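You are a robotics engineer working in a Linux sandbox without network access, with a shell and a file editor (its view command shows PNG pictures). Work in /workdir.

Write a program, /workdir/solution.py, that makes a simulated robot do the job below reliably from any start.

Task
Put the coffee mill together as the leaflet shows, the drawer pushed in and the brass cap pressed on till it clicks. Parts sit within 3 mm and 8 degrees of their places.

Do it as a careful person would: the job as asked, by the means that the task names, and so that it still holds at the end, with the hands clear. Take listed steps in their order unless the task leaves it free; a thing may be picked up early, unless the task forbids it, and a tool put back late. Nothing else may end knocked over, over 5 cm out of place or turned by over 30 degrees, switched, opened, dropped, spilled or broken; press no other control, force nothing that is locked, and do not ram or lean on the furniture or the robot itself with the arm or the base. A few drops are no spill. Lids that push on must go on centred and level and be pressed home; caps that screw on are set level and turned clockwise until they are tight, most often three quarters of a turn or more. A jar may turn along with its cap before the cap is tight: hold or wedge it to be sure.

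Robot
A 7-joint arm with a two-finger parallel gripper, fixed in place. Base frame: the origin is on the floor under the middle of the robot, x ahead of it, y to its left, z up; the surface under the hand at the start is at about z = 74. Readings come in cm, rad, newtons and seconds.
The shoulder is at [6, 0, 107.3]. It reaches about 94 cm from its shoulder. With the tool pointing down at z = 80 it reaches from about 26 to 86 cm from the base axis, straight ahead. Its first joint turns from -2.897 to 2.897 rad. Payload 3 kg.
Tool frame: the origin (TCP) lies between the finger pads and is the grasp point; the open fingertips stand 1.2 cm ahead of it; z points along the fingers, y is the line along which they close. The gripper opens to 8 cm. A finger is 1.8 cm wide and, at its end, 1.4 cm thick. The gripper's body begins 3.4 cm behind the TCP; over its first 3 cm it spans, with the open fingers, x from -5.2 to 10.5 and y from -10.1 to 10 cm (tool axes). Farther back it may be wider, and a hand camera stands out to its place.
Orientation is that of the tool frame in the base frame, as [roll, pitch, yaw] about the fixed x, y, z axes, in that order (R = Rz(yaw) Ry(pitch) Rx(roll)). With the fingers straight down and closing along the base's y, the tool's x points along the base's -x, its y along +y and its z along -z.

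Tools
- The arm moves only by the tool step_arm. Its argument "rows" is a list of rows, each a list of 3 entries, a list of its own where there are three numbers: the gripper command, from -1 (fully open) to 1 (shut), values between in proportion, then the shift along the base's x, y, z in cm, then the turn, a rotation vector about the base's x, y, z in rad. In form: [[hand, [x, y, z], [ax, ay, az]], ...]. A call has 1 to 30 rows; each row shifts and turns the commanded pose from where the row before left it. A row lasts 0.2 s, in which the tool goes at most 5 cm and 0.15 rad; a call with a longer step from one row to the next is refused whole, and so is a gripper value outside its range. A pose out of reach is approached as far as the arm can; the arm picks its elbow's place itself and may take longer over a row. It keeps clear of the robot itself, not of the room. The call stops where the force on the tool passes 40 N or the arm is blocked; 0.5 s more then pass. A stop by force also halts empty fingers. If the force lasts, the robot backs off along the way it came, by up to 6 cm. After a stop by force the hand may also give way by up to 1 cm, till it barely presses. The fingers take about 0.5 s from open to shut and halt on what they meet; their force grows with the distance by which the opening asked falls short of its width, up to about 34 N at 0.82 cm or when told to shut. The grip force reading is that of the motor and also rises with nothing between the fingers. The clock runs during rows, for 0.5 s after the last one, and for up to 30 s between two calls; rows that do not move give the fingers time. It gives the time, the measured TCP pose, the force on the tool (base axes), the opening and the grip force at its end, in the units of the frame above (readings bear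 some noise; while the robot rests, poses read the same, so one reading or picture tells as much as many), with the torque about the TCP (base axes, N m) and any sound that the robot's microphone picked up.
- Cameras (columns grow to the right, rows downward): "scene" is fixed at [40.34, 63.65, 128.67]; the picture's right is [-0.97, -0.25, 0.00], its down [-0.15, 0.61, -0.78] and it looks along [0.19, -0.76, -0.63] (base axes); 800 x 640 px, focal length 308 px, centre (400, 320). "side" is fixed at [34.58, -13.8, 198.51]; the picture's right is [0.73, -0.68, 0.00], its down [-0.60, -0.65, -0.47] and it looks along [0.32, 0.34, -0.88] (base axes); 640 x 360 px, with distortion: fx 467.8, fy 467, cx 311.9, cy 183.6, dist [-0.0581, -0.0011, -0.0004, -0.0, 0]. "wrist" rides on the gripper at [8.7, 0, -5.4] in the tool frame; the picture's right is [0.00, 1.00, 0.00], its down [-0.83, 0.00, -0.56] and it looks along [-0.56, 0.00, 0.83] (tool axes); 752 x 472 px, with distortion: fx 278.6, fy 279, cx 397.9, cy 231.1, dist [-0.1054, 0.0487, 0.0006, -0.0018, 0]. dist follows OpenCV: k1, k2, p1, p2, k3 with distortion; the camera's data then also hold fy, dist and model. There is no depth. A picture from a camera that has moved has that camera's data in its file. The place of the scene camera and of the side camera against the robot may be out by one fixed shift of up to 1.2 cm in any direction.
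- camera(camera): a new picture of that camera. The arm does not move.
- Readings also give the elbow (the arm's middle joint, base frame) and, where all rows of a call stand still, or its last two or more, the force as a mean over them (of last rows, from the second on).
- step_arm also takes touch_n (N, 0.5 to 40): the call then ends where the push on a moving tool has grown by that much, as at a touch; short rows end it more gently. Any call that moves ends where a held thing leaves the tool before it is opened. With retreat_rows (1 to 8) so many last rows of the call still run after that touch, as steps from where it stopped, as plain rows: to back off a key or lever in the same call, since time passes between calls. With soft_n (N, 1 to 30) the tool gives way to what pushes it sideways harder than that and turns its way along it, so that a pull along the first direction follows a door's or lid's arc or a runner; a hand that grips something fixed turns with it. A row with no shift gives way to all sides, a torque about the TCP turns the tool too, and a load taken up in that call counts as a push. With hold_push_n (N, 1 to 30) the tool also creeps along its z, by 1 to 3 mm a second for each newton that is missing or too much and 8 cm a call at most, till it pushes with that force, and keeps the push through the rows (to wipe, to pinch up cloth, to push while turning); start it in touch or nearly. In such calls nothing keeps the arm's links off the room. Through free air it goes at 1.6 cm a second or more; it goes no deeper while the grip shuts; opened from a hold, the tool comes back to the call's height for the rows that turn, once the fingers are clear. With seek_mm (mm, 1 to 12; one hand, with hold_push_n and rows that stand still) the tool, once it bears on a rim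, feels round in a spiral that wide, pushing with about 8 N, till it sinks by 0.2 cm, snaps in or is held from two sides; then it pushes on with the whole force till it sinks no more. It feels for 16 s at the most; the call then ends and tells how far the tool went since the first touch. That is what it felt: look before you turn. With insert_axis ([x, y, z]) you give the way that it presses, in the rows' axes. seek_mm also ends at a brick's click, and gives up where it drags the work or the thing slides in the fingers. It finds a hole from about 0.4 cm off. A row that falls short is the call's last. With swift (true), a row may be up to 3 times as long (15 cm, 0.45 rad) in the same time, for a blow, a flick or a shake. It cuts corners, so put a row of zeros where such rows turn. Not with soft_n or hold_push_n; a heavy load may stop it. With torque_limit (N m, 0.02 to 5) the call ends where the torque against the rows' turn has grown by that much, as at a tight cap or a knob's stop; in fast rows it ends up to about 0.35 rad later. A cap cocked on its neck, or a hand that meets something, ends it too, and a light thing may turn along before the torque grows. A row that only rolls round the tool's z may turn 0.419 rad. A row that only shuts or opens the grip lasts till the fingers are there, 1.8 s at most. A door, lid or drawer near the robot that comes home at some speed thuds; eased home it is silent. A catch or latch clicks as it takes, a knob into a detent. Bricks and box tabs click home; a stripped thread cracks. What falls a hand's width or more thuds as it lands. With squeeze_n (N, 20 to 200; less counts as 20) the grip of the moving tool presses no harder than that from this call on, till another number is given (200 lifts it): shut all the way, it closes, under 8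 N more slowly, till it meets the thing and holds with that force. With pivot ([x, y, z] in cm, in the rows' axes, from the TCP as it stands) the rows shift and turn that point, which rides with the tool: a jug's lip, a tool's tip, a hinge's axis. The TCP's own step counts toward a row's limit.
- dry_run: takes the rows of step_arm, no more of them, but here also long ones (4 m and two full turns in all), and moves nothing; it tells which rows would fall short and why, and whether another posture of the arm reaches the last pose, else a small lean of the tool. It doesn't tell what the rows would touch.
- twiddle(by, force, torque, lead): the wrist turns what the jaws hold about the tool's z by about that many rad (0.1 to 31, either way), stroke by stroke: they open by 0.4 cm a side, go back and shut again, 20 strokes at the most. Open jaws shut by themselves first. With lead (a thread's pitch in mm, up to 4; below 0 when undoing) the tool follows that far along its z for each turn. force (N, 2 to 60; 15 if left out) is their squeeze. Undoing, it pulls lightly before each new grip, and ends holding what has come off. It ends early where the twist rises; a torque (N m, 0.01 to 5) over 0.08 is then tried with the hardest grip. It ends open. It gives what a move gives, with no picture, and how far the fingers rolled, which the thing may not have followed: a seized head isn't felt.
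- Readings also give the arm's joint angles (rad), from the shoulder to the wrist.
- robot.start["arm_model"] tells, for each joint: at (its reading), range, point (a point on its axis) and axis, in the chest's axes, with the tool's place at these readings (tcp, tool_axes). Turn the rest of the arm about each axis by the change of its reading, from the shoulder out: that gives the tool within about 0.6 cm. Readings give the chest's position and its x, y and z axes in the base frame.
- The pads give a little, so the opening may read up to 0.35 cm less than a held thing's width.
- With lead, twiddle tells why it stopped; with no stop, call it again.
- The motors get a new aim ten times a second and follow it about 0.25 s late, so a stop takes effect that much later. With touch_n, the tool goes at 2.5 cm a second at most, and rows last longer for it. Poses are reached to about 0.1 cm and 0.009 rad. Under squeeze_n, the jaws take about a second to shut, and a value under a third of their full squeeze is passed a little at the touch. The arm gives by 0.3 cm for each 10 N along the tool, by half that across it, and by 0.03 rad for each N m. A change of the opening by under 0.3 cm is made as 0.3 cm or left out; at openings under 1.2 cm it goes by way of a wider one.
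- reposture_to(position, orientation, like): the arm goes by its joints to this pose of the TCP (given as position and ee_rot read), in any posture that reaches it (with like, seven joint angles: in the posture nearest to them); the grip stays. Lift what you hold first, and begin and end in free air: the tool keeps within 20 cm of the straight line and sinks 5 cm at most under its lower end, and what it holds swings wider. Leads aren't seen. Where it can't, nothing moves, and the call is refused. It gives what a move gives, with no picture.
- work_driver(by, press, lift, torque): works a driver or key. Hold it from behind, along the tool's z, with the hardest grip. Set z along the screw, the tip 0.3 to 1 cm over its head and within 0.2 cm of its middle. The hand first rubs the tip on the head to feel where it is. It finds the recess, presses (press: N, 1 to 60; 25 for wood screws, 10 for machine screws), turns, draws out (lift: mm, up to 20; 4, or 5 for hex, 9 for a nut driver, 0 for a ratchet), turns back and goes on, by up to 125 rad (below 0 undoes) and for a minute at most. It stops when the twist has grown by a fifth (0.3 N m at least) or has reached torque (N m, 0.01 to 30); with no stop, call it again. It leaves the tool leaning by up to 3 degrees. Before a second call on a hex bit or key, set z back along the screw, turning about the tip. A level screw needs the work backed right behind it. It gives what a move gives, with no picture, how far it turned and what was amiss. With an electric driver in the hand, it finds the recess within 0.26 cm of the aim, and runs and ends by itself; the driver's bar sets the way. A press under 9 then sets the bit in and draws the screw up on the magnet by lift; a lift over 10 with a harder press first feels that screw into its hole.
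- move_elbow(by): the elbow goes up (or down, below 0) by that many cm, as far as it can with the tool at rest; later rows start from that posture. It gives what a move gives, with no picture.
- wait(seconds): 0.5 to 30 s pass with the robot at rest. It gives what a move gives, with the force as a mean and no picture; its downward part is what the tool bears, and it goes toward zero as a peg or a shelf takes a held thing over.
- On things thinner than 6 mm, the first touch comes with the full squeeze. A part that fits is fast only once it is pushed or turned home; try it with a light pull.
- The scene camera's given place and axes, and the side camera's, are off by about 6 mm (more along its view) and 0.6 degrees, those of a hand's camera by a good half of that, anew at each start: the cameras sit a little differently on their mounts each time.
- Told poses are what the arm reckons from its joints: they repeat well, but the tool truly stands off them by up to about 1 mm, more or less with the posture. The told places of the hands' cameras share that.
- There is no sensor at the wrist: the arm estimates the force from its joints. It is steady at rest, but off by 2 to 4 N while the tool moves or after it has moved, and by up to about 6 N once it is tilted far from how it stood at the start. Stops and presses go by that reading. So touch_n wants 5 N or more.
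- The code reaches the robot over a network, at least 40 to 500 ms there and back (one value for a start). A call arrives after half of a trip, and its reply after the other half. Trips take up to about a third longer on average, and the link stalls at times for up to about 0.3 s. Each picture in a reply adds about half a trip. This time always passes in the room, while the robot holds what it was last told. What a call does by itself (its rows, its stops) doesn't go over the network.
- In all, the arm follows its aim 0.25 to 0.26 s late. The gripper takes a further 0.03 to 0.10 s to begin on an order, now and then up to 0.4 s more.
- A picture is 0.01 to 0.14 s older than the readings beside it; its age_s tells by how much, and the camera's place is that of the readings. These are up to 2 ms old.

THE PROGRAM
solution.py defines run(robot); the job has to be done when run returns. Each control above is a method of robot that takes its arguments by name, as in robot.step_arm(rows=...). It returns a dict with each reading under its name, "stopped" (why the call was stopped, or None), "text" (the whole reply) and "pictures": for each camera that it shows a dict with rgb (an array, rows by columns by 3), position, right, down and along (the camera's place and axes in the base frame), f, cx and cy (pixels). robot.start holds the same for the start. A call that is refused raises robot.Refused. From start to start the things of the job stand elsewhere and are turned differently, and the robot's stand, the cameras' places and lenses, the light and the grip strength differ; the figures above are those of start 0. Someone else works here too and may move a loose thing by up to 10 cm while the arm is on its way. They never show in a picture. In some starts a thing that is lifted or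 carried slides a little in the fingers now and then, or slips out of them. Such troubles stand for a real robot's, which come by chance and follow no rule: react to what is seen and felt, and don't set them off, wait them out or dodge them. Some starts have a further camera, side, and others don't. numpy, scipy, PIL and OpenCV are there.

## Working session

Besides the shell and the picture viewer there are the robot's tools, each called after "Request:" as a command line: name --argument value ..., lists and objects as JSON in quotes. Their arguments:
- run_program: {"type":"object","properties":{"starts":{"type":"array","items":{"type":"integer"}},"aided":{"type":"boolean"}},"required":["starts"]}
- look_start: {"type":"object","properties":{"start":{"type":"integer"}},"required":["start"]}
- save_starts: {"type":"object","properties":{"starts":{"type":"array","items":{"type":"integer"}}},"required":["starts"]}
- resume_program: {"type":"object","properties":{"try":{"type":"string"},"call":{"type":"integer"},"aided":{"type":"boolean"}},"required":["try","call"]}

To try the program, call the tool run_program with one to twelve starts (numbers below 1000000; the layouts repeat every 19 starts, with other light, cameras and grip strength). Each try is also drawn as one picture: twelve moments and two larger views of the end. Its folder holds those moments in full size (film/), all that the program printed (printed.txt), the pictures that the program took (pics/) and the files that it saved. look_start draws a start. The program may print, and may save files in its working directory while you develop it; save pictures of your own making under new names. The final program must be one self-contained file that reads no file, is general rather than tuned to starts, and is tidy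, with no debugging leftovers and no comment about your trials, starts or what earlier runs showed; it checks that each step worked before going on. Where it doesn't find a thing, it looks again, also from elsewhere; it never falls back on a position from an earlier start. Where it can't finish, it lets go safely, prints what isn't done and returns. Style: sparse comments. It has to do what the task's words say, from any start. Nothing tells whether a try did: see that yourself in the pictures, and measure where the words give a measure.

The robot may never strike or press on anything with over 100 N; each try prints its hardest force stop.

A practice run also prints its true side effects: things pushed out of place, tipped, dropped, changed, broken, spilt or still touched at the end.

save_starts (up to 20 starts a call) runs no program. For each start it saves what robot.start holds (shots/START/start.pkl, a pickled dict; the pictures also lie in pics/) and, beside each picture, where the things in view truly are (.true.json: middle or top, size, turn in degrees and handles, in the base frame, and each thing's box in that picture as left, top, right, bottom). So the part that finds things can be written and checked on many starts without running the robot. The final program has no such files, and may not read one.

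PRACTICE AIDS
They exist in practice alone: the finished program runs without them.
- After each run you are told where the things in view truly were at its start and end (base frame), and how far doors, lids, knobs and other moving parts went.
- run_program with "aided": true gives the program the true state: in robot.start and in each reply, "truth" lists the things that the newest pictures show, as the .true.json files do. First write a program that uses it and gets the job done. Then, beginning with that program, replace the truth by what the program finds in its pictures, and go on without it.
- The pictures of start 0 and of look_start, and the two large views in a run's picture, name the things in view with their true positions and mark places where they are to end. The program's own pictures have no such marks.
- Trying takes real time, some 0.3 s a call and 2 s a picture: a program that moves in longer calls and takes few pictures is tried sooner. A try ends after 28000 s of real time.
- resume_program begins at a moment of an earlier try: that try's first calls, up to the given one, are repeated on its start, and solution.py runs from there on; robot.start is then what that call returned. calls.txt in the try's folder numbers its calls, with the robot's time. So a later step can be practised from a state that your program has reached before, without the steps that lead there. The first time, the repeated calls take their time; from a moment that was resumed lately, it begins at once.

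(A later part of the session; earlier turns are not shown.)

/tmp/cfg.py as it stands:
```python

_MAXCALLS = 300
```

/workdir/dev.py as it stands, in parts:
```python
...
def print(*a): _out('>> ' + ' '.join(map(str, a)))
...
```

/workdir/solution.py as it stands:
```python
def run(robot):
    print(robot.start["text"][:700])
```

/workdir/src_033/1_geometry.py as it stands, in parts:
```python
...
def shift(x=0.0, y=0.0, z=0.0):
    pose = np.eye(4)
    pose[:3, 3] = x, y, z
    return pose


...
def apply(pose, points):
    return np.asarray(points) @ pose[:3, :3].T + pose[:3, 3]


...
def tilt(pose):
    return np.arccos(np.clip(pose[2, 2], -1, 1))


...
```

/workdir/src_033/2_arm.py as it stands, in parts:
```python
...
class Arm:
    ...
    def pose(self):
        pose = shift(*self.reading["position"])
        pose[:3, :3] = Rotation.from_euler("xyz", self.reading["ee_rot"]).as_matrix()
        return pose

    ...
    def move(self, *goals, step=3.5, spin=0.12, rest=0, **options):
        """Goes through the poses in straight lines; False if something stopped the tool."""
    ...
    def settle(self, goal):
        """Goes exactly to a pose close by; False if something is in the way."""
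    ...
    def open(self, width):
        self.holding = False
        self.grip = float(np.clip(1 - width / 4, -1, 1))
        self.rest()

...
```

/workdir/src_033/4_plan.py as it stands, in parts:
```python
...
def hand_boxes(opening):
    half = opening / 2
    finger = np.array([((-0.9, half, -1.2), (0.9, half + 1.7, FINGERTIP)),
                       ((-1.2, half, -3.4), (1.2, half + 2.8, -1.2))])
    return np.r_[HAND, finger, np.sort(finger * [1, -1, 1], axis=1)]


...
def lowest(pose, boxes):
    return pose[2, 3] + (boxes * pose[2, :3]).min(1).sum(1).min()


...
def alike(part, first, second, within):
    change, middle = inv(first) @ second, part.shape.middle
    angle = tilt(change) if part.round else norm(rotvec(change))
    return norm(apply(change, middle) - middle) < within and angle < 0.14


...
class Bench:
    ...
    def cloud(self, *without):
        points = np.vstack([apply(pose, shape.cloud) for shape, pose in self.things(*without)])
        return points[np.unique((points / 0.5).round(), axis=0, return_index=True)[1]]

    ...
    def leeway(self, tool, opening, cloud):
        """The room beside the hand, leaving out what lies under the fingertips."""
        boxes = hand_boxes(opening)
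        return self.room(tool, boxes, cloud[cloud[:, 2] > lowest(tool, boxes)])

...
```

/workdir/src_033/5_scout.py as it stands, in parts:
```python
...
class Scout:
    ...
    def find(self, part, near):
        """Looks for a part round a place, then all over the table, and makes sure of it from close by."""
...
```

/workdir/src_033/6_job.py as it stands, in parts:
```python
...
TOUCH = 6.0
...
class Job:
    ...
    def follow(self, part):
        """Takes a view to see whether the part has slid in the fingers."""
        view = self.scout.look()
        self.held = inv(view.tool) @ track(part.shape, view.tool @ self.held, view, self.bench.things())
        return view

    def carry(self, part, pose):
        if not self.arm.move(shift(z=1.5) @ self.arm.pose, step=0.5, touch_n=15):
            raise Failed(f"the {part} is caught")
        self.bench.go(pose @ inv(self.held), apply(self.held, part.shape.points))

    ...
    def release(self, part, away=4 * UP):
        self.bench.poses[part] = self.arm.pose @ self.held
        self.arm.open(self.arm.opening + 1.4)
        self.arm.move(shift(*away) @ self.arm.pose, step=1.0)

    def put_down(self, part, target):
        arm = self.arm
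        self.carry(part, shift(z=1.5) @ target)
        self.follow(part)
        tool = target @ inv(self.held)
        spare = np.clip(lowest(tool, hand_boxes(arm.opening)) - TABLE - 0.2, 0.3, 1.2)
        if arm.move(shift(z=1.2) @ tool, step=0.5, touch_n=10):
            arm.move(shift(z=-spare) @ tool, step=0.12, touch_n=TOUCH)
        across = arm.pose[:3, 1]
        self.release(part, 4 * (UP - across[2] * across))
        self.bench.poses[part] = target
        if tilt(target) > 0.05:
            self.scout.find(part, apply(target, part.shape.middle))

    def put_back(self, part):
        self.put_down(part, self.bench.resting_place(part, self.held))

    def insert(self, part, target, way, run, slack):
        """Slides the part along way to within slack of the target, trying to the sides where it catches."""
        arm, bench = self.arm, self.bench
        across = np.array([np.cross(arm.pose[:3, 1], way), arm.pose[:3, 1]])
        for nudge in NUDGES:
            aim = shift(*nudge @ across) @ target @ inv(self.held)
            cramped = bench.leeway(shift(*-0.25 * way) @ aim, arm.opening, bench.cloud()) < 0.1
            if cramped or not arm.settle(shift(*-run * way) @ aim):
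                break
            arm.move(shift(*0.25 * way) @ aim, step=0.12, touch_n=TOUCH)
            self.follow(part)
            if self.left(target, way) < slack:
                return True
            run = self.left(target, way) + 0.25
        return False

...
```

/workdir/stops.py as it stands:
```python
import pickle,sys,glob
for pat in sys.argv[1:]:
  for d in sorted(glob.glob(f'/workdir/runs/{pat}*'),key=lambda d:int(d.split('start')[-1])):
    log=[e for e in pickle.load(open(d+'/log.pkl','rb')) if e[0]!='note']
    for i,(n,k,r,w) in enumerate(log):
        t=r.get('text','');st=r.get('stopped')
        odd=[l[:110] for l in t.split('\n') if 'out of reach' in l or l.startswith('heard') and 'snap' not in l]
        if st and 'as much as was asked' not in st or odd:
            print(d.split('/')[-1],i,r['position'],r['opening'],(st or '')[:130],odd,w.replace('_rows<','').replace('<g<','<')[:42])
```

Request:
resume_program --try "033_start2007" --call 72

```text
start 2007: the program ran to its end; ended at 199 s after 0 calls; force stops 0; side effects: mill crank is still touched; picture: runs/035_start2007/film.png
truly, at the start (base frame, cm): mill drawer middle [57.1, 46.1, 76.0], turned -87.0 degrees; ring burr middle [33.9, 26.1, 75.3], turned -114.0 degrees; burr shaft middle [70.7, 13.6, 79.5], turned -73.0 degrees; brass hopper middle [48.8, -17.2, 76.3], turned -38.0 degrees; copper cover middle [62.6, -4.4, 75.0], turned 21.0 degrees; black collar middle [52.8, 25.8, 74.6], turned -125.0 degrees; crank middle [68.1, 5.7, 75.5], turned 42.0 degrees; brass cap middle [55.9, -5.7, 74.9], turned -23.0 degrees
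truly, at the end (base frame, cm): mill drawer middle [57.1, 46.1, 76.0], turned -87.0 degrees; ring burr middle [33.9, 26.1, 75.3], turned -114.0 degrees; burr shaft middle [70.7, 13.6, 79.5], turned -73.0 degrees; brass hopper middle [48.8, -17.2, 76.3], turned -38.0 degrees; copper cover middle [62.6, -4.4, 75.0], turned 21.0 degrees; black collar middle [52.8, 25.8, 74.6], turned -125.0 degrees; crank middle [40.9, -4.7, 76.6], turned 136.0 degrees; brass cap middle [55.9, -5.7, 74.9], turned -23.0 degrees
clock: 198.8
position: [38.53, -2.39, 77.16]
ee_rot: [3.138, 0.297, -0.532]
contact_force: [-0.3, -0.1, -0.3]
wrist_torque: [0.0, 0.03, 0.26]
opening: 3.25
grasp_force: 26.7
joint angles: [-0.414, 0.25, 0.281, 2.742, 0.101, 0.435, -2.838]
elbow: [21.08, -4.1, 136.01]
joints allow a turn about the tool's z of: [5.585, -1.571]
chest position: [0.0, 0.0, 107.3]
chest axes: [[1.0, 0.0, 0.0], [0.0, 1.0, 0.0], [0.0, 0.0, 1.0]]
```

Request:
resume_program --try "033_start2007" --call 108

```text
start 2007: the program ran to its end; ended at 304 s after 0 calls; force stops 1, the hardest at 84 N; side effects: mill crank is still touched; picture: runs/036_start2007/film.png
truly, at the start (base frame, cm): mill drawer middle [57.1, 46.1, 76.0], turned -87.0 degrees; ring burr middle [33.9, 26.1, 75.3], turned -114.0 degrees; burr shaft middle [70.7, 13.6, 79.5], turned -73.0 degrees; brass hopper middle [48.8, -17.2, 76.3], turned -38.0 degrees; copper cover middle [62.6, -4.4, 75.0], turned 21.0 degrees; black collar middle [52.8, 25.8, 74.6], turned -125.0 degrees; crank middle [68.1, 5.7, 75.5], turned 42.0 degrees; brass cap middle [55.9, -5.7, 74.9], turned -23.0 degrees
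truly, at the end (base frame, cm): mill drawer middle [57.1, 46.1, 76.0], turned -87.0 degrees; ring burr middle [33.9, 26.1, 75.3], turned -114.0 degrees; burr shaft middle [70.7, 13.6, 79.5], turned -73.0 degrees; brass hopper middle [48.8, -17.2, 76.3], turned -38.0 degrees; copper cover middle [62.6, -4.4, 75.0], turned 21.0 degrees; black collar middle [52.8, 25.8, 74.6], turned -125.0 degrees; crank middle [45.0, -5.0, 75.2], turned 154.0 degrees; brass cap middle [55.9, -5.7, 74.9], turned -23.0 degrees
clock: 303.8
position: [41.36, -4.88, 75.65]
ee_rot: [-3.14, 0.274, -2.071]
contact_force: [0.4, 2.5, 0.7]
mean force: [0.15, 1.91, 0.65]
wrist_torque: [-0.28, 0.15, 0.0]
opening: 2.04
grasp_force: 27.8
joint angles: [0.096, 0.34, -0.127, 2.656, 1.513, 0.284, -2.585]
elbow: [24.29, 0.69, 134.31]
joints allow a turn about the tool's z of: [4.538, -1.047]
chest position: [0.0, 0.0, 107.3]
chest axes: [[1.0, 0.0, 0.0], [0.0, 1.0, 0.0], [0.0, 0.0, 1.0]]
stops so far: 1, the hardest at 84 N
```

Request:
resume_program --try "033_start2007" --call 77

```text
start 2007: the program ran to its end; ended at 209 s after 0 calls; force stops 1, the hardest at 84 N; side effects: none; picture: runs/037_start2007/film.png
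truly, at the start (base frame, cm): mill drawer middle [57.1, 46.1, 76.0], turned -87.0 degrees; ring burr middle [33.9, 26.1, 75.3], turned -114.0 degrees; burr shaft middle [70.7, 13.6, 79.5], turned -73.0 degrees; brass hopper middle [48.8, -17.2, 76.3], turned -38.0 degrees; copper cover middle [62.6, -4.4, 75.0], turned 21.0 degrees; black collar middle [52.8, 25.8, 74.6], turned -125.0 degrees; crank middle [68.1, 5.7, 75.5], turned 42.0 degrees; brass cap middle [55.9, -5.7, 74.9], turned -23.0 degrees
truly, at the end (base frame, cm): mill drawer middle [57.1, 46.1, 76.0], turned -87.0 degrees; ring burr middle [33.9, 26.1, 75.3], turned -114.0 degrees; burr shaft middle [70.7, 13.6, 79.5], turned -73.0 degrees; brass hopper middle [48.8, -17.2, 76.3], turned -38.0 degrees; copper cover middle [62.6, -4.4, 75.0], turned 21.0 degrees; black collar middle [52.8, 25.8, 74.6], turned -125.0 degrees; crank middle [42.8, -4.1, 75.2], turned 150.0 degrees; brass cap middle [55.9, -5.7, 74.9], turned -23.0 degrees
clock: 208.4
position: [40.58, -3.44, 89.09]
ee_rot: [2.718, 0.236, -1.633]
contact_force: [0.7, -1.6, 0.0]
wrist_torque: [0.1, 0.24, 0.12]
opening: 4.34
grasp_force: 0.1
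joint angles: [-0.433, -0.012, 0.26, 2.574, 0.197, 1.042, -1.873]
elbow: [13.78, -1.2, 139.01]
joints allow a turn about the tool's z of: [3.84, -1.745]
chest position: [0.0, 0.0, 107.3]
chest axes: [[1.0, 0.0, 0.0], [0.0, 1.0, 0.0], [0.0, 0.0, 1.0]]
stops so far: 1, the hardest at 84 N
```

Request:
resume_program --try "033_start2007" --call 75

```text
start 2007: the program ran to its end; ended at 204 s after 0 calls; force stops 1, the hardest at 84 N; side effects: mill crank is still touched; picture: runs/038_start2007/film.png
truly, at the start (base frame, cm): mill drawer middle [57.1, 46.1, 76.0], turned -87.0 degrees; ring burr middle [33.9, 26.1, 75.3], turned -114.0 degrees; burr shaft middle [70.7, 13.6, 79.5], turned -73.0 degrees; brass hopper middle [48.8, -17.2, 76.3], turned -38.0 degrees; copper cover middle [62.6, -4.4, 75.0], turned 21.0 degrees; black collar middle [52.8, 25.8, 74.6], turned -125.0 degrees; crank middle [68.1, 5.7, 75.5], turned 42.0 degrees; brass cap middle [55.9, -5.7, 74.9], turned -23.0 degrees
truly, at the end (base frame, cm): mill drawer middle [57.1, 46.1, 76.0], turned -87.0 degrees; ring burr middle [33.9, 26.1, 75.3], turned -114.0 degrees; burr shaft middle [70.7, 13.6, 79.5], turned -73.0 degrees; brass hopper middle [48.8, -17.2, 76.3], turned -38.0 degrees; copper cover middle [62.6, -4.4, 75.0], turned 21.0 degrees; black collar middle [52.8, 25.8, 74.6], turned -125.0 degrees; crank middle [42.8, -4.2, 75.2], turned 150.0 degrees; brass cap middle [55.9, -5.7, 74.9], turned -23.0 degrees
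clock: 203.7
position: [40.06, -3.28, 76.17]
ee_rot: [-3.14, 0.676, -0.527]
contact_force: [-0.7, -1.4, -1.6]
mean force: [-0.7, -1.26, -0.8]
wrist_torque: [0.14, 0.32, 0.0]
opening: 4.34
grasp_force: 0.1
joint angles: [-0.45, 0.452, 0.241, 2.426, 0.126, 0.925, -2.922]
elbow: [25.79, -7.41, 132.21]
joints allow a turn about the tool's z of: [5.585, -1.571]
chest position: [0.0, 0.0, 107.3]
chest axes: [[1.0, 0.0, 0.0], [0.0, 1.0, 0.0], [0.0, 0.0, 1.0]]
stops so far: 1, the hardest at 84 N
```

Request:
resume_program --try "033_start2007" --call 74

```text
start 2007: the program ran to its end; ended at 203 s after 0 calls; force stops 1, the hardest at 84 N; side effects: mill crank is still touched; picture: runs/039_start2007/film.png
truly, at the start (base frame, cm): mill drawer middle [57.1, 46.1, 76.0], turned -87.0 degrees; ring burr middle [33.9, 26.1, 75.3], turned -114.0 degrees; burr shaft middle [70.7, 13.6, 79.5], turned -73.0 degrees; brass hopper middle [48.8, -17.2, 76.3], turned -38.0 degrees; copper cover middle [62.6, -4.4, 75.0], turned 21.0 degrees; black collar middle [52.8, 25.8, 74.6], turned -125.0 degrees; crank middle [68.1, 5.7, 75.5], turned 42.0 degrees; brass cap middle [55.9, -5.7, 74.9], turned -23.0 degrees
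truly, at the end (base frame, cm): mill drawer middle [57.1, 46.1, 76.0], turned -87.0 degrees; ring burr middle [33.9, 26.1, 75.3], turned -114.0 degrees; burr shaft middle [70.7, 13.6, 79.5], turned -73.0 degrees; brass hopper middle [48.8, -17.2, 76.3], turned -38.0 degrees; copper cover middle [62.6, -4.4, 75.0], turned 21.0 degrees; black collar middle [52.8, 25.8, 74.6], turned -125.0 degrees; crank middle [42.5, -4.7, 75.4], turned 150.0 degrees; brass cap middle [55.9, -5.7, 74.9], turned -23.0 degrees
clock: 201.9
position: [40.03, -3.26, 76.26]
ee_rot: [-3.14, 0.674, -0.527]
contact_force: [-2.3, -1.9, -1.1]
wrist_torque: [0.09, 0.12, -0.06]
opening: 2.94
grasp_force: 27.7
joint angles: [-0.45, 0.45, 0.241, 2.426, 0.126, 0.925, -2.922]
elbow: [25.68, -7.4, 132.31]
joints allow a turn about the tool's z of: [5.585, -1.571]
chest position: [-0.08, 0.03, 107.31]
chest axes: [[1.0, 0.0, 0.0008], [0.0, 1.0, -0.0004], [-0.0008, 0.0004, 1.0]]
stops so far: 1, the hardest at 84 N
stopped in row 5: the force on the tool passed its limit at 84 N (the readings are from after the stop); the commanded pose is now the measured one
```

```bash
cd /workdir && cp solution_033.py solution.py && cat src/5_scout.py && grep -n "def track" -A45 src/3_vision.py
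```

```text
# Finding things

SEARCH_ORDER = cover, drawer, hopper, ring, crank, collar, cap, shaft
SURE, LIKELY, DOUBTFUL = 0.3, 0.2, 0.1
RESTS = {shaft: (0, 94.7), cover: (0, 180), cap: (0, 90, 180)}
WIGGLES = corners(np.arange(-0.5, 0.6, 0.25), np.arange(-0.5, 0.6, 0.25), (-0.5, -0.25, 0, 0.3))
# Where a part may land on the mill: x, z, half depth and half width of its sill, socket, top and cover.
LEDGES = (-7.5, 1.0, 1, 6), (0, 6.8, 1, 1), (0, 7.58, 5, 5), (0, 12.4, 2.5, 2.5)
SWEEP = (-18, 22), (4, 24), (-14, 0), (4, -24), (-18, -22)


def attitudes(part):
    """Ways in which a part may stand, lie or lean."""
    if part.round:
        return [turn(z=yaw) @ lying(part, angle) for angle in np.linspace(0, np.pi, 13)
                for yaw in np.linspace(0, 2 * np.pi, int(1 + 24 * np.sin(angle)), endpoint=False)]
    tips = [(roll, 0) for roll in YAWS[::2]] + [(0, 0.13), (0, -0.13), (0.2, 0), (-0.2, 0)]
    tips += itertools.product((0, QUARTER, -QUARTER), (-0.8, -0.4, 0.4, 0.8))
    return [turn(z=yaw) @ lying(part, *tip) for tip in tips for yaw in YAWS]


def recognise_mill(view):
    guesses = [shift(*place) @ turn(z=yaw) for _, place in mill_candidates(view)[:1] for yaw in np.arange(0, 6.28, 0.1)]
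    guesses.sort(key=lambda pose: -agreement(MILL, pose, [view], within=2.5))
    fitted = [fit(MILL, pose, [view], (1, 1, 0.3, 0, 0, 0.1), reach=0.6)[0] for pose in guesses[:6]]
    return best_of((agreement(MILL, pose, [view]), pose) for pose in fitted)


class Scout:
    """Takes the pictures that make the bench's map and keep it true."""

    def __init__(self, arm):
        self.arm, self.mount = arm, np.eye(4)
        self.to_tool = inv(camera_pose(arm.robot.start["pictures"]["wrist"])) @ arm.pose
        mill, views = self.measure_mill()
        self.area = apply(mill, grid(np.arange(-40, 30, 0.5), np.arange(-54, 54, 0.5)))
        self.bare = apply(mill, grid(np.arange(-28, 15, 1.5), np.arange(-44, 44, 1.5)).reshape(-1, 3))
        for view in views:
            view.balance(self.bare, [(MILL, mill)])
        leaflet = find_leaflet(mill, views)
        x, y, _ = np.moveaxis(apply(inv(leaflet), self.area), -1, 0)
        self.top = table_top(self.area, views, [(MILL, mill), (LEAFLET, leaflet)]) & ((x < 1) | (abs(y) > 24))
        self.bench = Bench(arm, mill, leaflet, self.area[2::6, ::6][self.top[2::6, ::6]])
        doubts = {}
        for part in SEARCH_ORDER:
            score, pose = self.on_table(part, views)
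            if score > SURE:
                self.bench.poses[part] = pose
            else:
                doubts[part] = pose if score > DOUBTFUL else mill
        for part, guess in doubts.items():
            self.find(part, apply(guess, part.shape.middle))

    def picture(self):
        picture = self.arm.robot.camera(camera="wrist")["pictures"]["wrist"]
        return View(picture, self.mount, camera_pose(picture) @ self.to_tool, self.arm.opening)

    def look(self):
        view = self.picture()
        view.balance(self.bare, self.bench.things())
        return view

    def look_from(self, point, height, yaw):
        self.bench.go(self.bench.viewpoint(point, height, yaw))
        self.arm.open(8)
        return self.look()

    def find_mill(self):
        arm = self.arm
        hints = [arm.bearing(place) for _, place in mill_candidates(View(arm.robot.start["pictures"]["scene"]))]
        for bearing in hints[:1] + [0, 0.9, -0.9, 1.8, -1.8]:
            arm.face(bearing)
            for _, place in mill_candidates(self.picture())[:2]:
                arm.travel(arm.within_reach(shift(*place + 30 * UP) @ pointing(arm.bearing(place))))
                view = self.picture()
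                score, mill = recognise_mill(view)
                if score > 0.55:
                    return shift(z=TABLE - mill[2, 3]) @ mill, view
        raise Failed("the mill's body was not found")

    def measure_mill(self):
        for _ in range(3):
            self.mount = np.eye(4)
            mill, first = self.find_mill()
            views = [first] + self.survey(mill)
            score, mill = self.calibrate(mill, views)
            if score > 0.6:
                return mill, views
        raise Failed("the views of the mill do not agree")

    def survey(self, mill):
        """Views from all round the mill."""
        arm, views = self.arm, []
        over = shift(*mill[:3, 3]) @ turn(z=arm.bearing(mill[:3, 3]))
        round_it = (-1.4, 4, 26), (-1.4, -2, 16), (0, -2, 15), (1.5, -2, 16), (1.5, 4, 26), (2.95, 0, 22)
        stands = [over @ turn(z=yaw) @ shift(ahead, 0, height) @ pointing(0) for yaw, ahead, height in round_it]
        stands += [arm.within_reach(mill @ shift(-12, side, 26) @ pointing(0)) for side in (24, -24)]
        for stand in stands:
            arm.travel(stand)
            views.append(self.picture())
        return views

    def remount(self, views, mount):
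        self.mount = mount
        for view in views:
            view.pose = view.told @ mount

    def calibrate(self, mill, views):
        """Fits the mill's pose and the camera's mounting together; the mill is given as the first view shows it."""
        guesses, fits = [], []
        for offset in corners(np.arange(-2, 2.1, 0.4), np.arange(-2, 2.1, 0.4), [0]):
            self.remount(views, self.to_tool @ shift(*offset) @ inv(self.to_tool))
            pose = views[0].pose @ inv(views[0].told) @ mill
            guesses.append((agreement(MILL, pose, views, within=4), (pose, self.mount)))
        for pose, mount in leading(guesses, 4):
            self.remount(views, mount)
            for reach in (0.7, 0.7, 0.2):
                pose, correction = fit(MILL, pose, views, (1, 1, 0.03, 0, 0, 0.1) + MOUNTING, reach=reach)
                self.remount(views, self.mount @ correction)
            fits.append((agreement(MILL, pose, views), (pose, self.mount)))
        score, (mill, mount) = best_of(fits)
        self.remount(views, mount)
        return score, mill

    def rating(self, part, pose, views):
        """On the mill colour counts for little, since metal mirrors the wood."""
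        sight = part.shape, pose, views, self.bench.things(part)
        colour = colouring(*sight)
        if apply(pose, part.shape.points)[:, 2].min() > TABLE + 0.7 and norm((pose - self.bench.mill)[:2, 3]) < 14:
            colour = min(0.6, 6 * colour)
        return colour * agreement(*sight)

    def likeliest(self, part, guesses, views, spread):
        """Fits the part from each guess and gives the best that is possible: (rating, pose)."""
        others = self.bench.things(part)
        fits = [fit(part.shape, guess, views, spread, others, reach)[0] for guess in guesses for reach in (0.8, 0.3)]
        return best_of((self.rating(part, pose, views) * exposure(part.shape, pose, views, others), squared(part, pose))
                       for pose in fits if not self.bench.overlaps(part, pose))

    def on_table(self, part, views, degrees=0):
        on_end = part.round and degrees % 180 == 0
        poses = [turn(z=yaw) @ lying(part, np.radians(degrees)) for yaw in ([0] if on_end else YAWS)]
        guesses = by_colour(part.shape, poses, self.area, self.top, views, self.bench.things(part))
        return self.likeliest(part, leading(guesses, 8 + len(poses) // 4), views, ON_TABLE)

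    def fallen(self, part, views):
        bench, poses, others = self.bench, attitudes(part), self.bench.things(part)

        def sifted(guesses, count):
            possible = [guess for guess in leading(guesses, 15 * count)
                        if not bench.overlaps(part, shift(z=0.5) @ guess)]
            return leading((by_edges(part.shape, guess, WIGGLES, views, others) for guess in possible), count)

        guesses = sifted(by_colour(part.shape, poses, self.area, self.top, views, others), 12)
        for x, z, depth, width in LEDGES:
            middle = shift(*apply(bench.mill, [x, 0, z]))
            ledge = corners(np.arange(-depth, depth + 0.1, CELL), np.arange(-width, width + 0.1, CELL), [0])
            offsets = ledge @ bench.mill[:3, :3].T
            guesses += sifted((by_edges(part.shape, middle @ pose, offsets, views, []) for pose in poses), 3)
        return self.likeliest(part, guesses, views, ANYHOW)

    def on_mill(self, part, views, starts):
        spread = (0.2, 0.2, 0.1) + ((0, 0, 0) if part.round else (0.02, 0.02, 0.1))
        pose = best_fit(part.shape, starts, views, spread, self.bench.things(part))[1]
        return self.rating(part, pose, views), pose

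    def anywhere(self, part, views):
        """The part's likeliest pose, be it standing, fallen or on the mill: (rating, pose)."""
        bench = self.bench
        usual = [self.on_table(part, views, degrees) for degrees in RESTS.get(part, [0])]
        odd = [self.fallen(part, views)]
        if part is PARTS[len(bench.fitted)]:
            usual.append(self.on_mill(part, views, [bench.mill @ part.seat]))
            odd.append(self.on_mill(part, views, bench.short_of_seat(part)))
        return best_of(usual + [(0.85 * score, pose) for score, pose in odd])

    def find(self, part, near):
        """Looks for a part round a place, then all over the table, and makes sure of it from close by."""
        bench = self.bench
        around = [(near, 20, yaw) for yaw in (-0.9, 0.3, 1.5)]
        all_over = [(apply(bench.mill, [x, y, 0]), 26, 0) for x, y in SWEEP]
        behind_mill = [(apply(bench.mill, [9, 0, 0]), 22, yaw) for yaw in (-1.4, 1.5)]
        bench.poses.setdefault(part, bench.mill @ part.seat)
        found = [(0.0, bench.poses[part])]
        for stands, enough in ((around, SURE), (all_over + behind_mill, LIKELY)):
            score, pose = self.anywhere(part, [self.look_from(*stand) for stand in stands])
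            if score > DOUBTFUL:
                bench.poses[part] = pose
                middle = apply(pose, part.shape.middle)
                views = [self.look_from(middle, middle[2] - TABLE + 12, yaw) for yaw in (2.2, 0.5, -1.2)]
                found += [(0.75 * score, pose), self.anywhere(part, views)]
            score, bench.poses[part] = best_of(found)
            if score > enough:
                return True
        del bench.poses[part]
        return False

    def locate(self, part, views, rise=0.0):
        """Refines a loose part's pose: (agreement, pose)."""
        pose = self.bench.poses[part]
        spread = (0.4, 0.4, rise, 0, 0, 0 if part.round and upright(pose) else 0.1)
        return best_fit(part.shape, [pose], views, spread, self.bench.things(part))

    def check_loose(self, view, wanted):
        """Finds again what is not where the view should show it; True if the map was right."""
        bench, before = self.bench, dict(self.bench.poses)
        shown = [part for part in bench.loose() if part is wanted or (
            norm(before[part][:3, 3] - view.eye) < 32
            and view.sees(bench.points(part)[::5], bench.things(part)).mean() > 0.8)]
        located = {part: self.locate(part, [view]) for part in shown}
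        for part, (score, pose) in located.items():
            if score > 0.55:
                bench.poses[part] = pose
            elif not self.find(part, apply(before[part], part.shape.middle)):
                return False
        return all(alike(part, before[part], bench.poses[part], 0.8) for part in shown)

    def locate_mill(self, view, held=()):
        """The told poses shift a little with the posture, so the mill is measured anew in each."""
        bench = self.bench
        mill = fit(MILL, bench.mill, [view], (0.1, 0.1, 0.05, 0, 0, 0.002), bench.things()[2:] + list(held), 0.2)[0]
        drift, bench.mill = mill @ inv(bench.mill), mill
        for part in bench.fitted:
            bench.poses[part] = drift @ bench.poses[part]
        return drift

    def locate_shaft(self, views, held=()):
        """The shaft has some play; a single view tells it only across the line of sight."""
        bench = self.bench
        if shaft in bench.fitted:
            pose = bench.poses[shaft]
            sight = shift(*pose[:3, 3]) @ turn(z=heading(pose[:3, 3] - views[0].eye))
            spread = (0.1 * (len(views) > 1), 0.1, 0, 0, 0, 0)
            starts = [pose, bench.mill @ shaft.seat][:len(views)]
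            bench.poses[shaft] = best_fit(SHAFT, starts, views, spread, bench.things(shaft) + list(held), sight)[1]

    def examine_mill(self, point):
        """Two views at right angles of a point on the mill."""
        yaw = self.arm.split(self.arm.pose)[-1] - self.arm.bearing(self.arm.pose[:3, 3])
        first = self.look_from(point, 20, yaw)
        self.locate_mill(first)
        second = self.look_from(point, 20, yaw + (QUARTER if yaw < 0.3 else -QUARTER))
        first.pose = self.locate_mill(second) @ first.pose
        return [first, second]

    def inspect(self, part):
        """Enters in the map where a part that was left on the mill really is."""
        bench = self.bench
        bench.poses[part] = seat = bench.mill @ part.seat
        views = self.examine_mill(seat[:3, 3])
        score, bench.poses[part] = self.on_mill(part, views, [bench.mill @ part.seat])
        if score < SURE:
            self.find(part, seat[:3, 3])
        elif part is not cap:
            self.locate_shaft(views)
287:def track(shape, pose, view, others):
288-    """Where a held shape is now. The farther it seems to have slid, the more plainly that has to show."""
289-    def support(each):
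290-        return agreement(shape, each, [view], others, 2.0) * (0.5 + colouring(shape, each, [view], others))
291-
292-    def doubt(each):
293-        return 1.15 + 0.4 * min(1, norm(apply(each - pose, shape.skin[:50]), axis=1).max())
294-
295-    def gripped(each):
296-        x, y, z = apply(inv(view.tool) @ each, shape.cloud).T
297-        return ((abs(x) < 0.9) & (abs(z) < FINGERTIP) & (abs(y) > view.opening / 2 - 0.25)).any()
298-
299-    pads = shift(*view.tool[:3, 3]) @ turn(z=heading(view.tool[:, 1]) - QUARTER)
300-    sags = [pads @ shift(z=z) @ turn(y=y) @ inv(pads) @ pose for z in (0, -0.4) for y in (0, -0.15, 0.15)]
301-    offsets = corners(np.arange(-2.6, 2.7, 0.2), [0], np.arange(-1.6, 1.7, 0.2)) @ pads[:3, :3].T
302-    slides = [by_edges(shape, pads @ turn(y=y) @ inv(pads) @ pose, offsets, [view], others)
303-              for y in np.arange(-0.48, 0.5, 0.06)]
304-    spread = (0.3, 0.01, 0.3, 0.002, 0.1, 0.1 * (shape in (DRAWER, CRANK)))
305-    fits = [best_fit(shape, [start], [view], spread, others, pads)[1] for start in sags + leading(slides, 6)]
306-    return best_of([(support(pose), pose)] + [(support(each) / doubt(each), each) for each in fits if gripped(each)])[1]
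307-
308-
309-def table_top(area, views, others):
310-    """Which points of the grid lie on the table."""
311-    bare = plan_view("table", area, views, [view.uncovered(others) for view in views])
312-    _, labels, sizes, _ = cv2.connectedComponentsWithStats((blur(bare, 2) > 0.4).astype(np.uint8))
313-    points = cv2.findNonZero((labels == 1 + sizes[1:, cv2.CC_STAT_AREA].argmax()).astype(np.uint8))
314-    top = cv2.fillConvexPoly(np.zeros(bare.shape, np.uint8), cv2.convexHull(points), 1)
315-    return cv2.erode(top, np.ones((17, 17))) > 0
316-
317-
318-def find_leaflet(mill, views):
319-    """Looks behind the mill for the lower edge of a white board."""
320-    others = [(MILL, mill)]
321-    masks = [view.uncovered(others) for view in views]
322-    places = apply(mill, grid(np.arange(10, 32.0), np.arange(-24, 24.0)).reshape(-1, 3))
323-    inside = grid([0.4], np.arange(-20, 21.0), 2.0).reshape(-1, 3)
324-    outside = np.r_[inside - [1.4, 0, 0.7], corners([1.0] * 5, (-22.5, 22.5), [3.0])]
325-    guesses = []
326-    for yaw in heading(mill[:, 0]) + np.arange(-0.3, 0.31, 0.04):
327-        white, around = (colour_match(apply(turn(z=yaw), points), "paper", places, views, masks)
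328-                         for points in (inside, outside))
329-        guesses.append(((white - around).max(), shift(*places[(white - around).argmax()]) @ turn(z=yaw)))
330-    return fit(LEAFLET, max(guesses, key=lambda guess: guess[0])[1], views, ON_TABLE, others, 1.0)[0]
331-
332-
```

```bash
cd /workdir && cat ed.py && python - <<'E'
import re
p='src/6_job.py';s=open(p).read()
old=s[s.index("    def put_down(self, part, target):"):s.index("    def put_back(self, part):")]
new='''    def cramped(self, tool):
        return self.bench.leeway(tool, self.arm.opening, self.bench.cloud()) < 0.1

    def put_down(self, part, target):
        """Sets the part on the table, making up for a slide only where the hand has room to."""
        arm, bench = self.arm, self.bench
        self.carry(part, shift(z=1.5) @ target)
        tool = target @ inv(self.held)
        self.follow(part)
        if not self.cramped(target @ inv(self.held)):
            tool = target @ inv(self.held)
        spare = np.clip(lowest(tool, hand_boxes(arm.opening)) - TABLE - 0.2, 0.3, 1.2)
        if arm.move(shift(z=1.2) @ tool, step=0.5, spin=0.03, touch_n=10):
            arm.move(shift(z=-spare) @ tool, step=0.12, touch_n=TOUCH)
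        across = arm.pose[:3, 1]
        self.release(part, 4 * (UP - across[2] * across))
        in_doubt = tilt(target) > 0.05 or not alike(part, target, bench.poses[part], 1.0)
        bench.poses[part] = target
        if in_doubt:
            self.scout.find(part, apply(target, part.shape.middle))

'''
s=s.replace(old,new)
old2='''            cramped = bench.leeway(shift(*-0.25 * way) @ aim, arm.opening, bench.cloud()) < 0.1
            if cramped or not arm.settle(shift(*-run * way) @ aim):
'''
new2='''            if self.cramped(shift(*-0.25 * way) @ aim) or not arm.settle(shift(*-run * way) @ aim):
'''
assert old2 in s
s=s.replace(old2,new2)
old3='''trying to the sides where it catches."""
        arm, bench = self.arm, self.bench
'''
assert old3 in s
s=s.replace(old3,'''trying to the sides where it catches."""
        arm = self.arm
''')
open(p,'w').write(s)
E
cat src/*.py > solution.py && python - <<'E'
from solution import *
for pos,rot in (([38.53,-2.39,77.16],[3.138,0.297,-0.532]),([40.03,-3.26,76.26],[-3.14,0.674,-0.527])):
    T=shift(*pos);T[:3,:3]=Rotation.from_euler('xyz',rot).as_matrix()
    print([round(lowest(T,HAND[i:i+1])-TABLE,2) for i in range(len(HAND))])
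E
cat mki.sh inj.py; diff src/6_job.py src_033/6_job.py
```

```text
def sub(f,a,b,n=1):
    f='/workdir/'+(f if '.' in f else __import__('glob').glob('src/'+f+'*',root_dir='/workdir')[0])
    s=open(f).read(); assert s.count(a)>=1,(f,a); open(f,'w').write(s.replace(a,b,n))
def cut(f,a,b,new):
    import glob
    f=glob.glob('/workdir/src/'+f+'*')[0];s=open(f).read();i=s.index(a);j=s.index(b,i);open(f,'w').write(s[:i]+new+s[j:])
[np.float64(5.74), np.float64(7.62), np.float64(9.84), np.float64(12.56), np.float64(7.5), np.float64(7.27), np.float64(5.89), np.float64(4.64)]
[np.float64(3.62), np.float64(4.92), np.float64(6.5), np.float64(8.55), np.float64(5.81), np.float64(2.35), np.float64(1.1), np.float64(-0.8)]
# mki.sh "1,2,0,2,2,2,2,2" seed
cd /workdir; printf "\n_DROPS = ($1)\n_SEED = $2\n" > /tmp/cfg.py; sh mk.sh /tmp/cfg.py inj.py


# ---- development: let go of parts on the way, to practise the recovery ----
_left = dict(zip(PARTS, _DROPS)); _rng = None
_rows0, _carry0 = Arm._rows, Job.carry
def _carry(self, part, pose):
    global _rng
    _rng = _rng or np.random.default_rng(int(self.arm.robot.start['pictures']['scene']['rgb'].sum()) + _SEED)
    self.arm._drop = _rng.choice([1, 2, 2, 3, 3, 4, 5, 6, 8, 11]) if _left[part] > 0 and part is PARTS[len(self.bench.fitted)] and upright(self.arm.pose @ self.held) else None
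    try:
        return _carry0(self, part, pose)
    except Dropped:
        _left[part] -= 1; raise
    finally:
        self.arm._drop = None
def _rows(self, rows, **o):
    k = getattr(self, '_drop', None)
    if k is not None:
        if k < len(rows):
            g = float(np.clip(1 - (self.opening + 1.5) / 4, -1, 1))
            self.reading = self.robot.step_arm(rows=rows[:k] + [[g, r[1], r[2]] for r in rows[k:k + 2]], **o)
            self.holding = False; self.grip = g
            raise Dropped
        self._drop -= len(rows)
    return _rows0(self, rows, **o)
Arm._rows, Job.carry = _rows, _carry
117,119d116
<     def cramped(self, tool):
<         return self.bench.leeway(tool, self.arm.opening, self.bench.cloud()) < 0.1
< 
121,122c118
<         """Sets the part on the table, making up for a slide only where the hand has room to."""
<         arm, bench = self.arm, self.bench
---
>         arm = self.arm
124d119
<         tool = target @ inv(self.held)
126,127c121
<         if not self.cramped(target @ inv(self.held)):
<             tool = target @ inv(self.held)
---
>         tool = target @ inv(self.held)
129c123
<         if arm.move(shift(z=1.2) @ tool, step=0.5, spin=0.03, touch_n=10):
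---
>         if arm.move(shift(z=1.2) @ tool, step=0.5, touch_n=10):
133,135c127,128
<         in_doubt = tilt(target) > 0.05 or not alike(part, target, bench.poses[part], 1.0)
<         bench.poses[part] = target
<         if in_doubt:
---
>         self.bench.poses[part] = target
>         if tilt(target) > 0.05:
143c136
<         arm = self.arm
---
>         arm, bench = self.arm, self.bench
147c140,141
<             if self.cramped(shift(*-0.25 * way) @ aim) or not arm.settle(shift(*-run * way) @ aim):
---
>             cramped = bench.leeway(shift(*-0.25 * way) @ aim, arm.opening, bench.cloud()) < 0.1
>             if cramped or not arm.settle(shift(*-run * way) @ aim):
```

```bash
cd /workdir && cat mk.sh && sh mki.sh "1,1,1,1,1,1,2,1" 7 && python -c "import solution" && df -h . | tail -1
```

```text
cd /workdir; cat src/*.py "$@" dev.py > solution.py; python -c "import solution"
/dev/vda        252G  5.7G   76G   7% /
```

Request:
run_program --starts '[2007,1011,1013,1015,1016,1018]' --aided true

```text
start 2007: the program ran to its end; ended at 1791 s after 778 calls; force stops 0; side effects: none; picture: runs/040_start2007/film.png
truly, at the start (base frame, cm): mill drawer middle [57.1, 46.1, 76.0], turned -87.0 degrees; ring burr middle [33.9, 26.1, 75.3], turned -114.0 degrees; burr shaft middle [70.7, 13.6, 79.5], turned -73.0 degrees; brass hopper middle [48.8, -17.2, 76.3], turned -38.0 degrees; copper cover middle [62.6, -4.4, 75.0], turned 21.0 degrees; black collar middle [52.8, 25.8, 74.6], turned -125.0 degrees; crank middle [68.1, 5.7, 75.5], turned 42.0 degrees; brass cap middle [55.9, -5.7, 74.9], turned -23.0 degrees
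truly, at the end (base frame, cm): mill drawer middle [54.5, 11.0, 77.0], turned -90.0 degrees; ring burr middle [56.5, 11.0, 81.4], turned -124.0 degrees; burr shaft middle [56.5, 11.0, 85.6], turned -88.0 degrees; brass hopper middle [56.5, 11.1, 83.9], turned -7.0 degrees; copper cover middle [56.5, 11.0, 86.6], turned 23.0 degrees; black collar middle [56.5, 11.0, 88.3], turned -135.0 degrees; crank middle [56.6, 7.4, 90.2], turned -88.0 degrees; brass cap middle [56.5, 11.0, 91.0], turned -25.0 degrees; leaflet middle [85.5, 14.2, 87.3], turned -90.0 degrees
drawer! | drawer! | drawer | ring burr! | ring burr | burr shaft! | burr shaft | hopper! | hopper | cover! | cover | collar! | collar | crank! | crank! | crank! | crank | cap! | cap | coffee mill is put together. | cpu 562

start 1011: the program ran to its end; ended at 1545 s after 752 calls; force stops 0; side effects: none; picture: runs/040_start1011/film.png
truly, at the start (base frame, cm): mill drawer middle [53.5, 1.3, 76.0], turned -173.0 degrees; ring burr middle [68.6, -6.9, 75.3], turned -126.0 degrees; burr shaft middle [78.3, -4.3, 79.5], turned -103.0 degrees; brass hopper middle [77.4, -52.9, 76.3], turned 104.0 degrees; copper cover middle [52.7, -22.3, 75.0], turned 150.0 degrees; black collar middle [81.7, -13.7, 74.6], turned 10.0 degrees; crank middle [81.2, -21.5, 75.5], turned -79.0 degrees; brass cap middle [64.6, -28.5, 74.9], turned -38.0 degrees
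truly, at the end (base frame, cm): mill drawer middle [69.5, -19.1, 77.0], turned -90.0 degrees; ring burr middle [71.6, -19.0, 81.4], turned -120.0 degrees; burr shaft middle [71.6, -19.0, 85.6], turned -90.0 degrees; brass hopper middle [71.6, -19.1, 83.9], turned 129.0 degrees; copper cover middle [71.6, -19.0, 86.6], turned 147.0 degrees; black collar middle [71.6, -19.0, 88.3], turned 35.0 degrees; crank middle [71.7, -22.6, 90.2], turned -90.0 degrees; brass cap middle [71.7, -19.1, 91.1], turned -35.0 degrees; leaflet middle [95.2, -13.3, 87.3], turned -91.0 degrees
crank! | drawer! | drawer | ring burr! | ring burr | burr shaft! | Looking again, because the arm was stopped on its way. | burr shaft | hopper! | hopper | cover! | cover | collar! | collar! | collar | crank! | crank | cap! | cap | coffee mill is put together. | cpu 503

start 1013: the program ran to its end; ended at 2634 s after 1001 calls; force stops 0; side effects: mill cap is still touched; picture: runs/040_start1013/film.png
truly, at the start (base frame, cm): mill drawer middle [61.0, -0.8, 76.0], turned -19.0 degrees; ring burr middle [43.5, -2.2, 75.3], turned 21.0 degrees; burr shaft middle [51.5, -6.6, 79.5], turned -97.0 degrees; brass hopper middle [55.3, -43.1, 76.3], turned 49.0 degrees; copper cover middle [42.0, -62.1, 75.0], turned -69.0 degrees; black collar middle [47.3, -33.3, 74.6], turned 139.0 degrees; crank middle [42.1, -13.6, 75.5], turned 154.0 degrees; brass cap middle [56.4, -10.8, 74.9], turned -128.0 degrees
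truly, at the end (base frame, cm): mill drawer middle [54.5, -23.9, 77.0], turned -90.0 degrees; ring burr middle [56.5, -24.0, 81.4], turned 20.0 degrees; burr shaft middle [56.5, -24.1, 85.6], turned -150.0 degrees; brass hopper middle [56.5, -24.1, 83.9], turned 75.0 degrees; copper cover middle [56.5, -24.1, 86.6], turned -68.0 degrees; black collar middle [56.5, -24.1, 88.4], turned 134.0 degrees; crank middle [56.5, -27.7, 90.2], turned -90.0 degrees; brass cap middle [56.5, -24.0, 93.1], turned -176.0 degrees; leaflet middle [88.0, -26.0, 87.3], turned -85.0 degrees
drawer! | drawer! | drawer | ring burr! | ring burr | burr shaft! | Looking again, because the arm was stopped on its way. | burr shaft | hopper! | hopper! | hopper | cover! | cover! | cover | collar! | collar | crank! | crank! | crank | cap! | cap! | cut | cpu 776

start 1015: the program ran to its end; ended at 1612 s after 805 calls; force stops 0; side effects: none; picture: runs/040_start1015/film.png
truly, at the start (base frame, cm): mill drawer middle [25.7, 63.8, 76.0], turned 133.0 degrees; ring burr middle [24.4, 74.7, 75.3], turned 20.0 degrees; burr shaft middle [44.5, 59.4, 79.5], turned -79.0 degrees; brass hopper middle [59.2, 38.4, 76.3], turned 48.0 degrees; copper cover middle [28.3, 36.2, 75.0], turned 146.0 degrees; black collar middle [60.4, 47.5, 74.6], turned -85.0 degrees; crank middle [75.6, 36.4, 75.5], turned -60.0 degrees; brass cap middle [55.8, 56.3, 74.9], turned -50.0 degrees
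truly, at the end (base frame, cm): mill drawer middle [44.8, 46.4, 77.0], turned -45.0 degrees; ring burr middle [46.3, 47.8, 81.4], turned 17.0 degrees; burr shaft middle [46.3, 47.8, 85.6], turned -44.0 degrees; brass hopper middle [46.3, 47.7, 83.9], turned -28.0 degrees; copper cover middle [46.3, 47.8, 86.6], turned 142.0 degrees; black collar middle [46.3, 47.8, 88.3], turned -100.0 degrees; crank middle [48.9, 45.3, 90.2], turned -44.0 degrees; brass cap middle [46.3, 47.8, 91.0], turned -53.0 degrees; leaflet middle [63.8, 68.0, 87.3], turned -42.0 degrees
drawer! | drawer | ring burr! | ring burr | burr shaft! | burr shaft! | burr shaft | hopper! | hopper | cover! | cover | collar! | collar | crank! | crank! | crank | cap! | cap | coffee mill is put together. | cpu 441

start 1016: the program ran to its end; ended at 1373 s after 672 calls; force stops 0; side effects: none; picture: runs/040_start1016/film.png
truly, at the start (base frame, cm): mill drawer middle [30.2, 46.4, 76.0], turned -161.0 degrees; ring burr middle [41.4, 69.5, 75.3], turned -19.0 degrees; burr shaft middle [52.5, 54.2, 79.5], turned -76.0 degrees; brass hopper middle [72.0, 36.4, 76.3], turned -129.0 degrees; copper cover middle [69.5, 24.5, 75.0], turned 165.0 degrees; black collar middle [73.0, 12.2, 74.6], turned 23.0 degrees; crank middle [72.8, 2.0, 75.5], turned 157.0 degrees; brass cap middle [78.3, 39.9, 74.9], turned 118.0 degrees
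truly, at the end (base frame, cm): mill drawer middle [55.5, 35.8, 77.0], turned -45.0 degrees; ring burr middle [57.0, 37.1, 81.4], turned -20.0 degrees; burr shaft middle [57.0, 37.1, 85.6], turned -45.0 degrees; brass hopper middle [57.0, 37.2, 83.9], turned -129.0 degrees; copper cover middle [57.0, 37.1, 86.6], turned 162.0 degrees; black collar middle [57.0, 37.1, 88.3], turned 21.0 degrees; crank middle [59.6, 34.6, 90.2], turned -45.0 degrees; brass cap middle [57.0, 37.1, 91.0], turned 77.0 degrees; leaflet middle [75.6, 64.8, 87.3], turned -43.0 degrees
drawer! | drawer | ring burr! | ring burr | burr shaft! | burr shaft | hopper! | hopper | cover! | cover | collar! | collar | crank! | crank! | crank | cap! | cap | coffee mill is put together. | cpu 382

start 1018: the program ran to its end; ended at 1596 s after 753 calls; force stops 0; side effects: none; picture: runs/040_start1018/film.png
truly, at the start (base frame, cm): mill drawer middle [37.3, 47.0, 76.0], turned 155.0 degrees; ring burr middle [50.1, 14.6, 75.3], turned 1.0 degrees; burr shaft middle [60.4, 42.1, 79.5], turned -81.0 degrees; brass hopper middle [58.6, 16.5, 76.3], turned -127.0 degrees; copper cover middle [70.6, 14.8, 75.0], turned -61.0 degrees; black collar middle [44.9, 18.6, 74.6], turned 179.0 degrees; crank middle [71.1, 24.7, 75.5], turned 128.0 degrees; brass cap middle [67.4, 2.0, 74.9], turned -180.0 degrees
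truly, at the end (base frame, cm): mill drawer middle [54.5, 31.1, 77.0], turned -90.0 degrees; ring burr middle [56.5, 31.0, 81.4], turned -4.0 degrees; burr shaft middle [56.6, 31.0, 85.6], turned -150.0 degrees; brass hopper middle [56.5, 30.9, 83.9], turned -126.0 degrees; copper cover middle [56.6, 31.0, 86.6], turned -68.0 degrees; black collar middle [56.6, 31.0, 88.3], turned -173.0 degrees; crank middle [56.6, 27.4, 90.2], turned -89.0 degrees; brass cap middle [56.6, 31.0, 91.0], turned -179.0 degrees; leaflet middle [88.7, 32.5, 87.3], turned -91.0 degrees
drawer! | drawer | ring burr! | ring burr | burr shaft! | burr shaft | hopper! | hopper | cover! | cover | collar! | collar | crank! | crank! | crank | cap! | cap | coffee mill is put together. | cpu 505
```

```bash
cd /workdir && ls -la runs/040*/log.pkl; python stops.py 040 2>&1 | cut -c1-330 | grep -v "thud\|clatter" | head -60
```

```text
-rw-r--r-- 1 agent agent  85664895 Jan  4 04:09 runs/040_start1011/log.pkl
-rw-r--r-- 1 agent agent 107344201 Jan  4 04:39 runs/040_start1013/log.pkl
-rw-r--r-- 1 agent agent  81844943 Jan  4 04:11 runs/040_start1015/log.pkl
-rw-r--r-- 1 agent agent  74705623 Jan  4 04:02 runs/040_start1016/log.pkl
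-rw-r--r-- 1 agent agent  69293492 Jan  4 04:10 runs/040_start1018/log.pkl
-rw-r--r-- 1 agent agent  85603564 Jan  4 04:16 runs/040_start2007/log.pkl
040_start1011 51 [81.89, -24.77, 78.27] 0.0 stopped in row 3: the held thing left the tool; the commanded pose is now the measured one [] move<carry<_carry<put_down<handle<install<
040_start1011 285 [78.36, -4.23, 89.07] 0.0 stopped in row 4: the held thing left the tool; the commanded pose is now the measured one [] move<travel<go<look_from<find<handle<insta
040_start1011 408 [71.64, -49.09, 82.8] 6.06  ['out of reach, approached as far as the arm can: row 1'] raise_elbow<travel<go<carry<_carry<put_dow
040_start1011 552 [68.18, -6.44, 83.17] 0.0 stopped in row 5: the held thing left the tool; the commanded pose is now the measured one [] move<travel<go<carry<_carry<stack<handle<i
040_start1013 19 [44.25, -0.35, 99.94] 8.0  ['out of reach, approached as far as the arm can: row 1'] raise_elbow<travel<survey<measure_mill<__i
040_start1013 119 [54.32, 1.56, 87.53] 0.0 stopped in row 6: the held thing left the tool; the commanded pose is now the measured one [] move<travel<go<carry<_carry<enter_drawer<h
040_start1013 194 [44.7, -4.2, 93.94] 8.0  ['out of reach, approached as far as the arm can: row 1'] raise_elbow<travel<go<look_from<find<handl
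040_start1013 256 [51.54, -6.6, 94.09] 0.0 stopped in row 12: the held thing left the tool; the commanded pose is now the measured one [] move<travel<go<look_from<find<handle<insta
040_start1013 418 [50.2, -49.84, 84.42] 8.0  ['out of reach, approached as far as the arm can: row 1'] raise_elbow<travel<go<pick<handle<install<
040_start1013 449 [48.87, -47.36, 81.98] 5.82  ['out of reach, approached as far as the arm can: row 1'] raise_elbow<travel<go<carry<_carry<put_dow
040_start1013 574 [48.08, -46.1, 82.74] 0.0 stopped in row 9: the held thing left the tool; the commanded pose is now the measured one [] move<travel<go<carry<_carry<stack<handle<i
040_start1013 965 [45.67, -9.58, 79.07] 0.0 stopped in row 5: the held thing left the tool; the commanded pose is now the measured one [] move<travel<go<carry<_carry<put_down<handl
040_start1015 80 [25.67, 62.96, 88.04] 7.99  ['out of reach, approached as far as the arm can: row 1'] raise_elbow<travel<go<look_from<find<handl
040_start1015 234 [33.46, 67.17, 77.13] 0.0 stopped in row 3: the held thing left the tool; the commanded pose is now the measured one [] move<carry<_carry<put_down<handle<install<
040_start1015 336 [68.65, 39.61, 84.33] 7.99  ['out of reach, approached as far as the arm can: row 1'] raise_elbow<travel<go<pick<handle<install<
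040_start1015 384 [61.2, 33.02, 93.98] 7.99  ['out of reach, approached as far as the arm can: row 1'] raise_elbow<travel<go<look_from<find<put_d
040_start1018 297 [38.59, 8.95, 99.95] 7.98  ['out of reach, approached as far as the arm can: row 1'] raise_elbow<travel<go<look_from<find<handl
040_start1018 467 [69.41, 16.25, 93.96] 0.0  ['out of reach, approached as far as the arm can: row 1'] raise_elbow<travel<go<look_from<find<handl
040_start1018 706 [66.82, 3.82, 86.89] 7.98  ['out of reach, approached as far as the arm can: row 1'] raise_elbow<travel<go<look_from<find<handl
040_start2007 67 [57.11, 46.13, 88.07] 8.01  ['out of reach, approached as far as the arm can: row 1'] raise_elbow<travel<go<look_from<find<handl
040_start2007 87 [56.86, 46.22, 79.26] 0.0 stopped in row 3: the held thing left the tool; the commanded pose is now the measured one [] move<carry<_carry<enter_drawer<handle<inst
040_start2007 230 [70.59, 13.9, 91.51] 8.01  ['out of reach, approached as far as the arm can: row 1'] raise_elbow<travel<go<look_from<find<handl
040_start2007 578 [47.45, 4.23, 85.28] 0.0 stopped in row 7: the held thing left the tool; the commanded pose is now the measured one [] move<travel<go<carry<_carry<stack<handle<i
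040_start2007 588 [47.44, 4.26, 94.03] 7.98  ['out of reach, approached as far as the arm can: row 1'] raise_elbow<travel<go<look_from<find<handl
```

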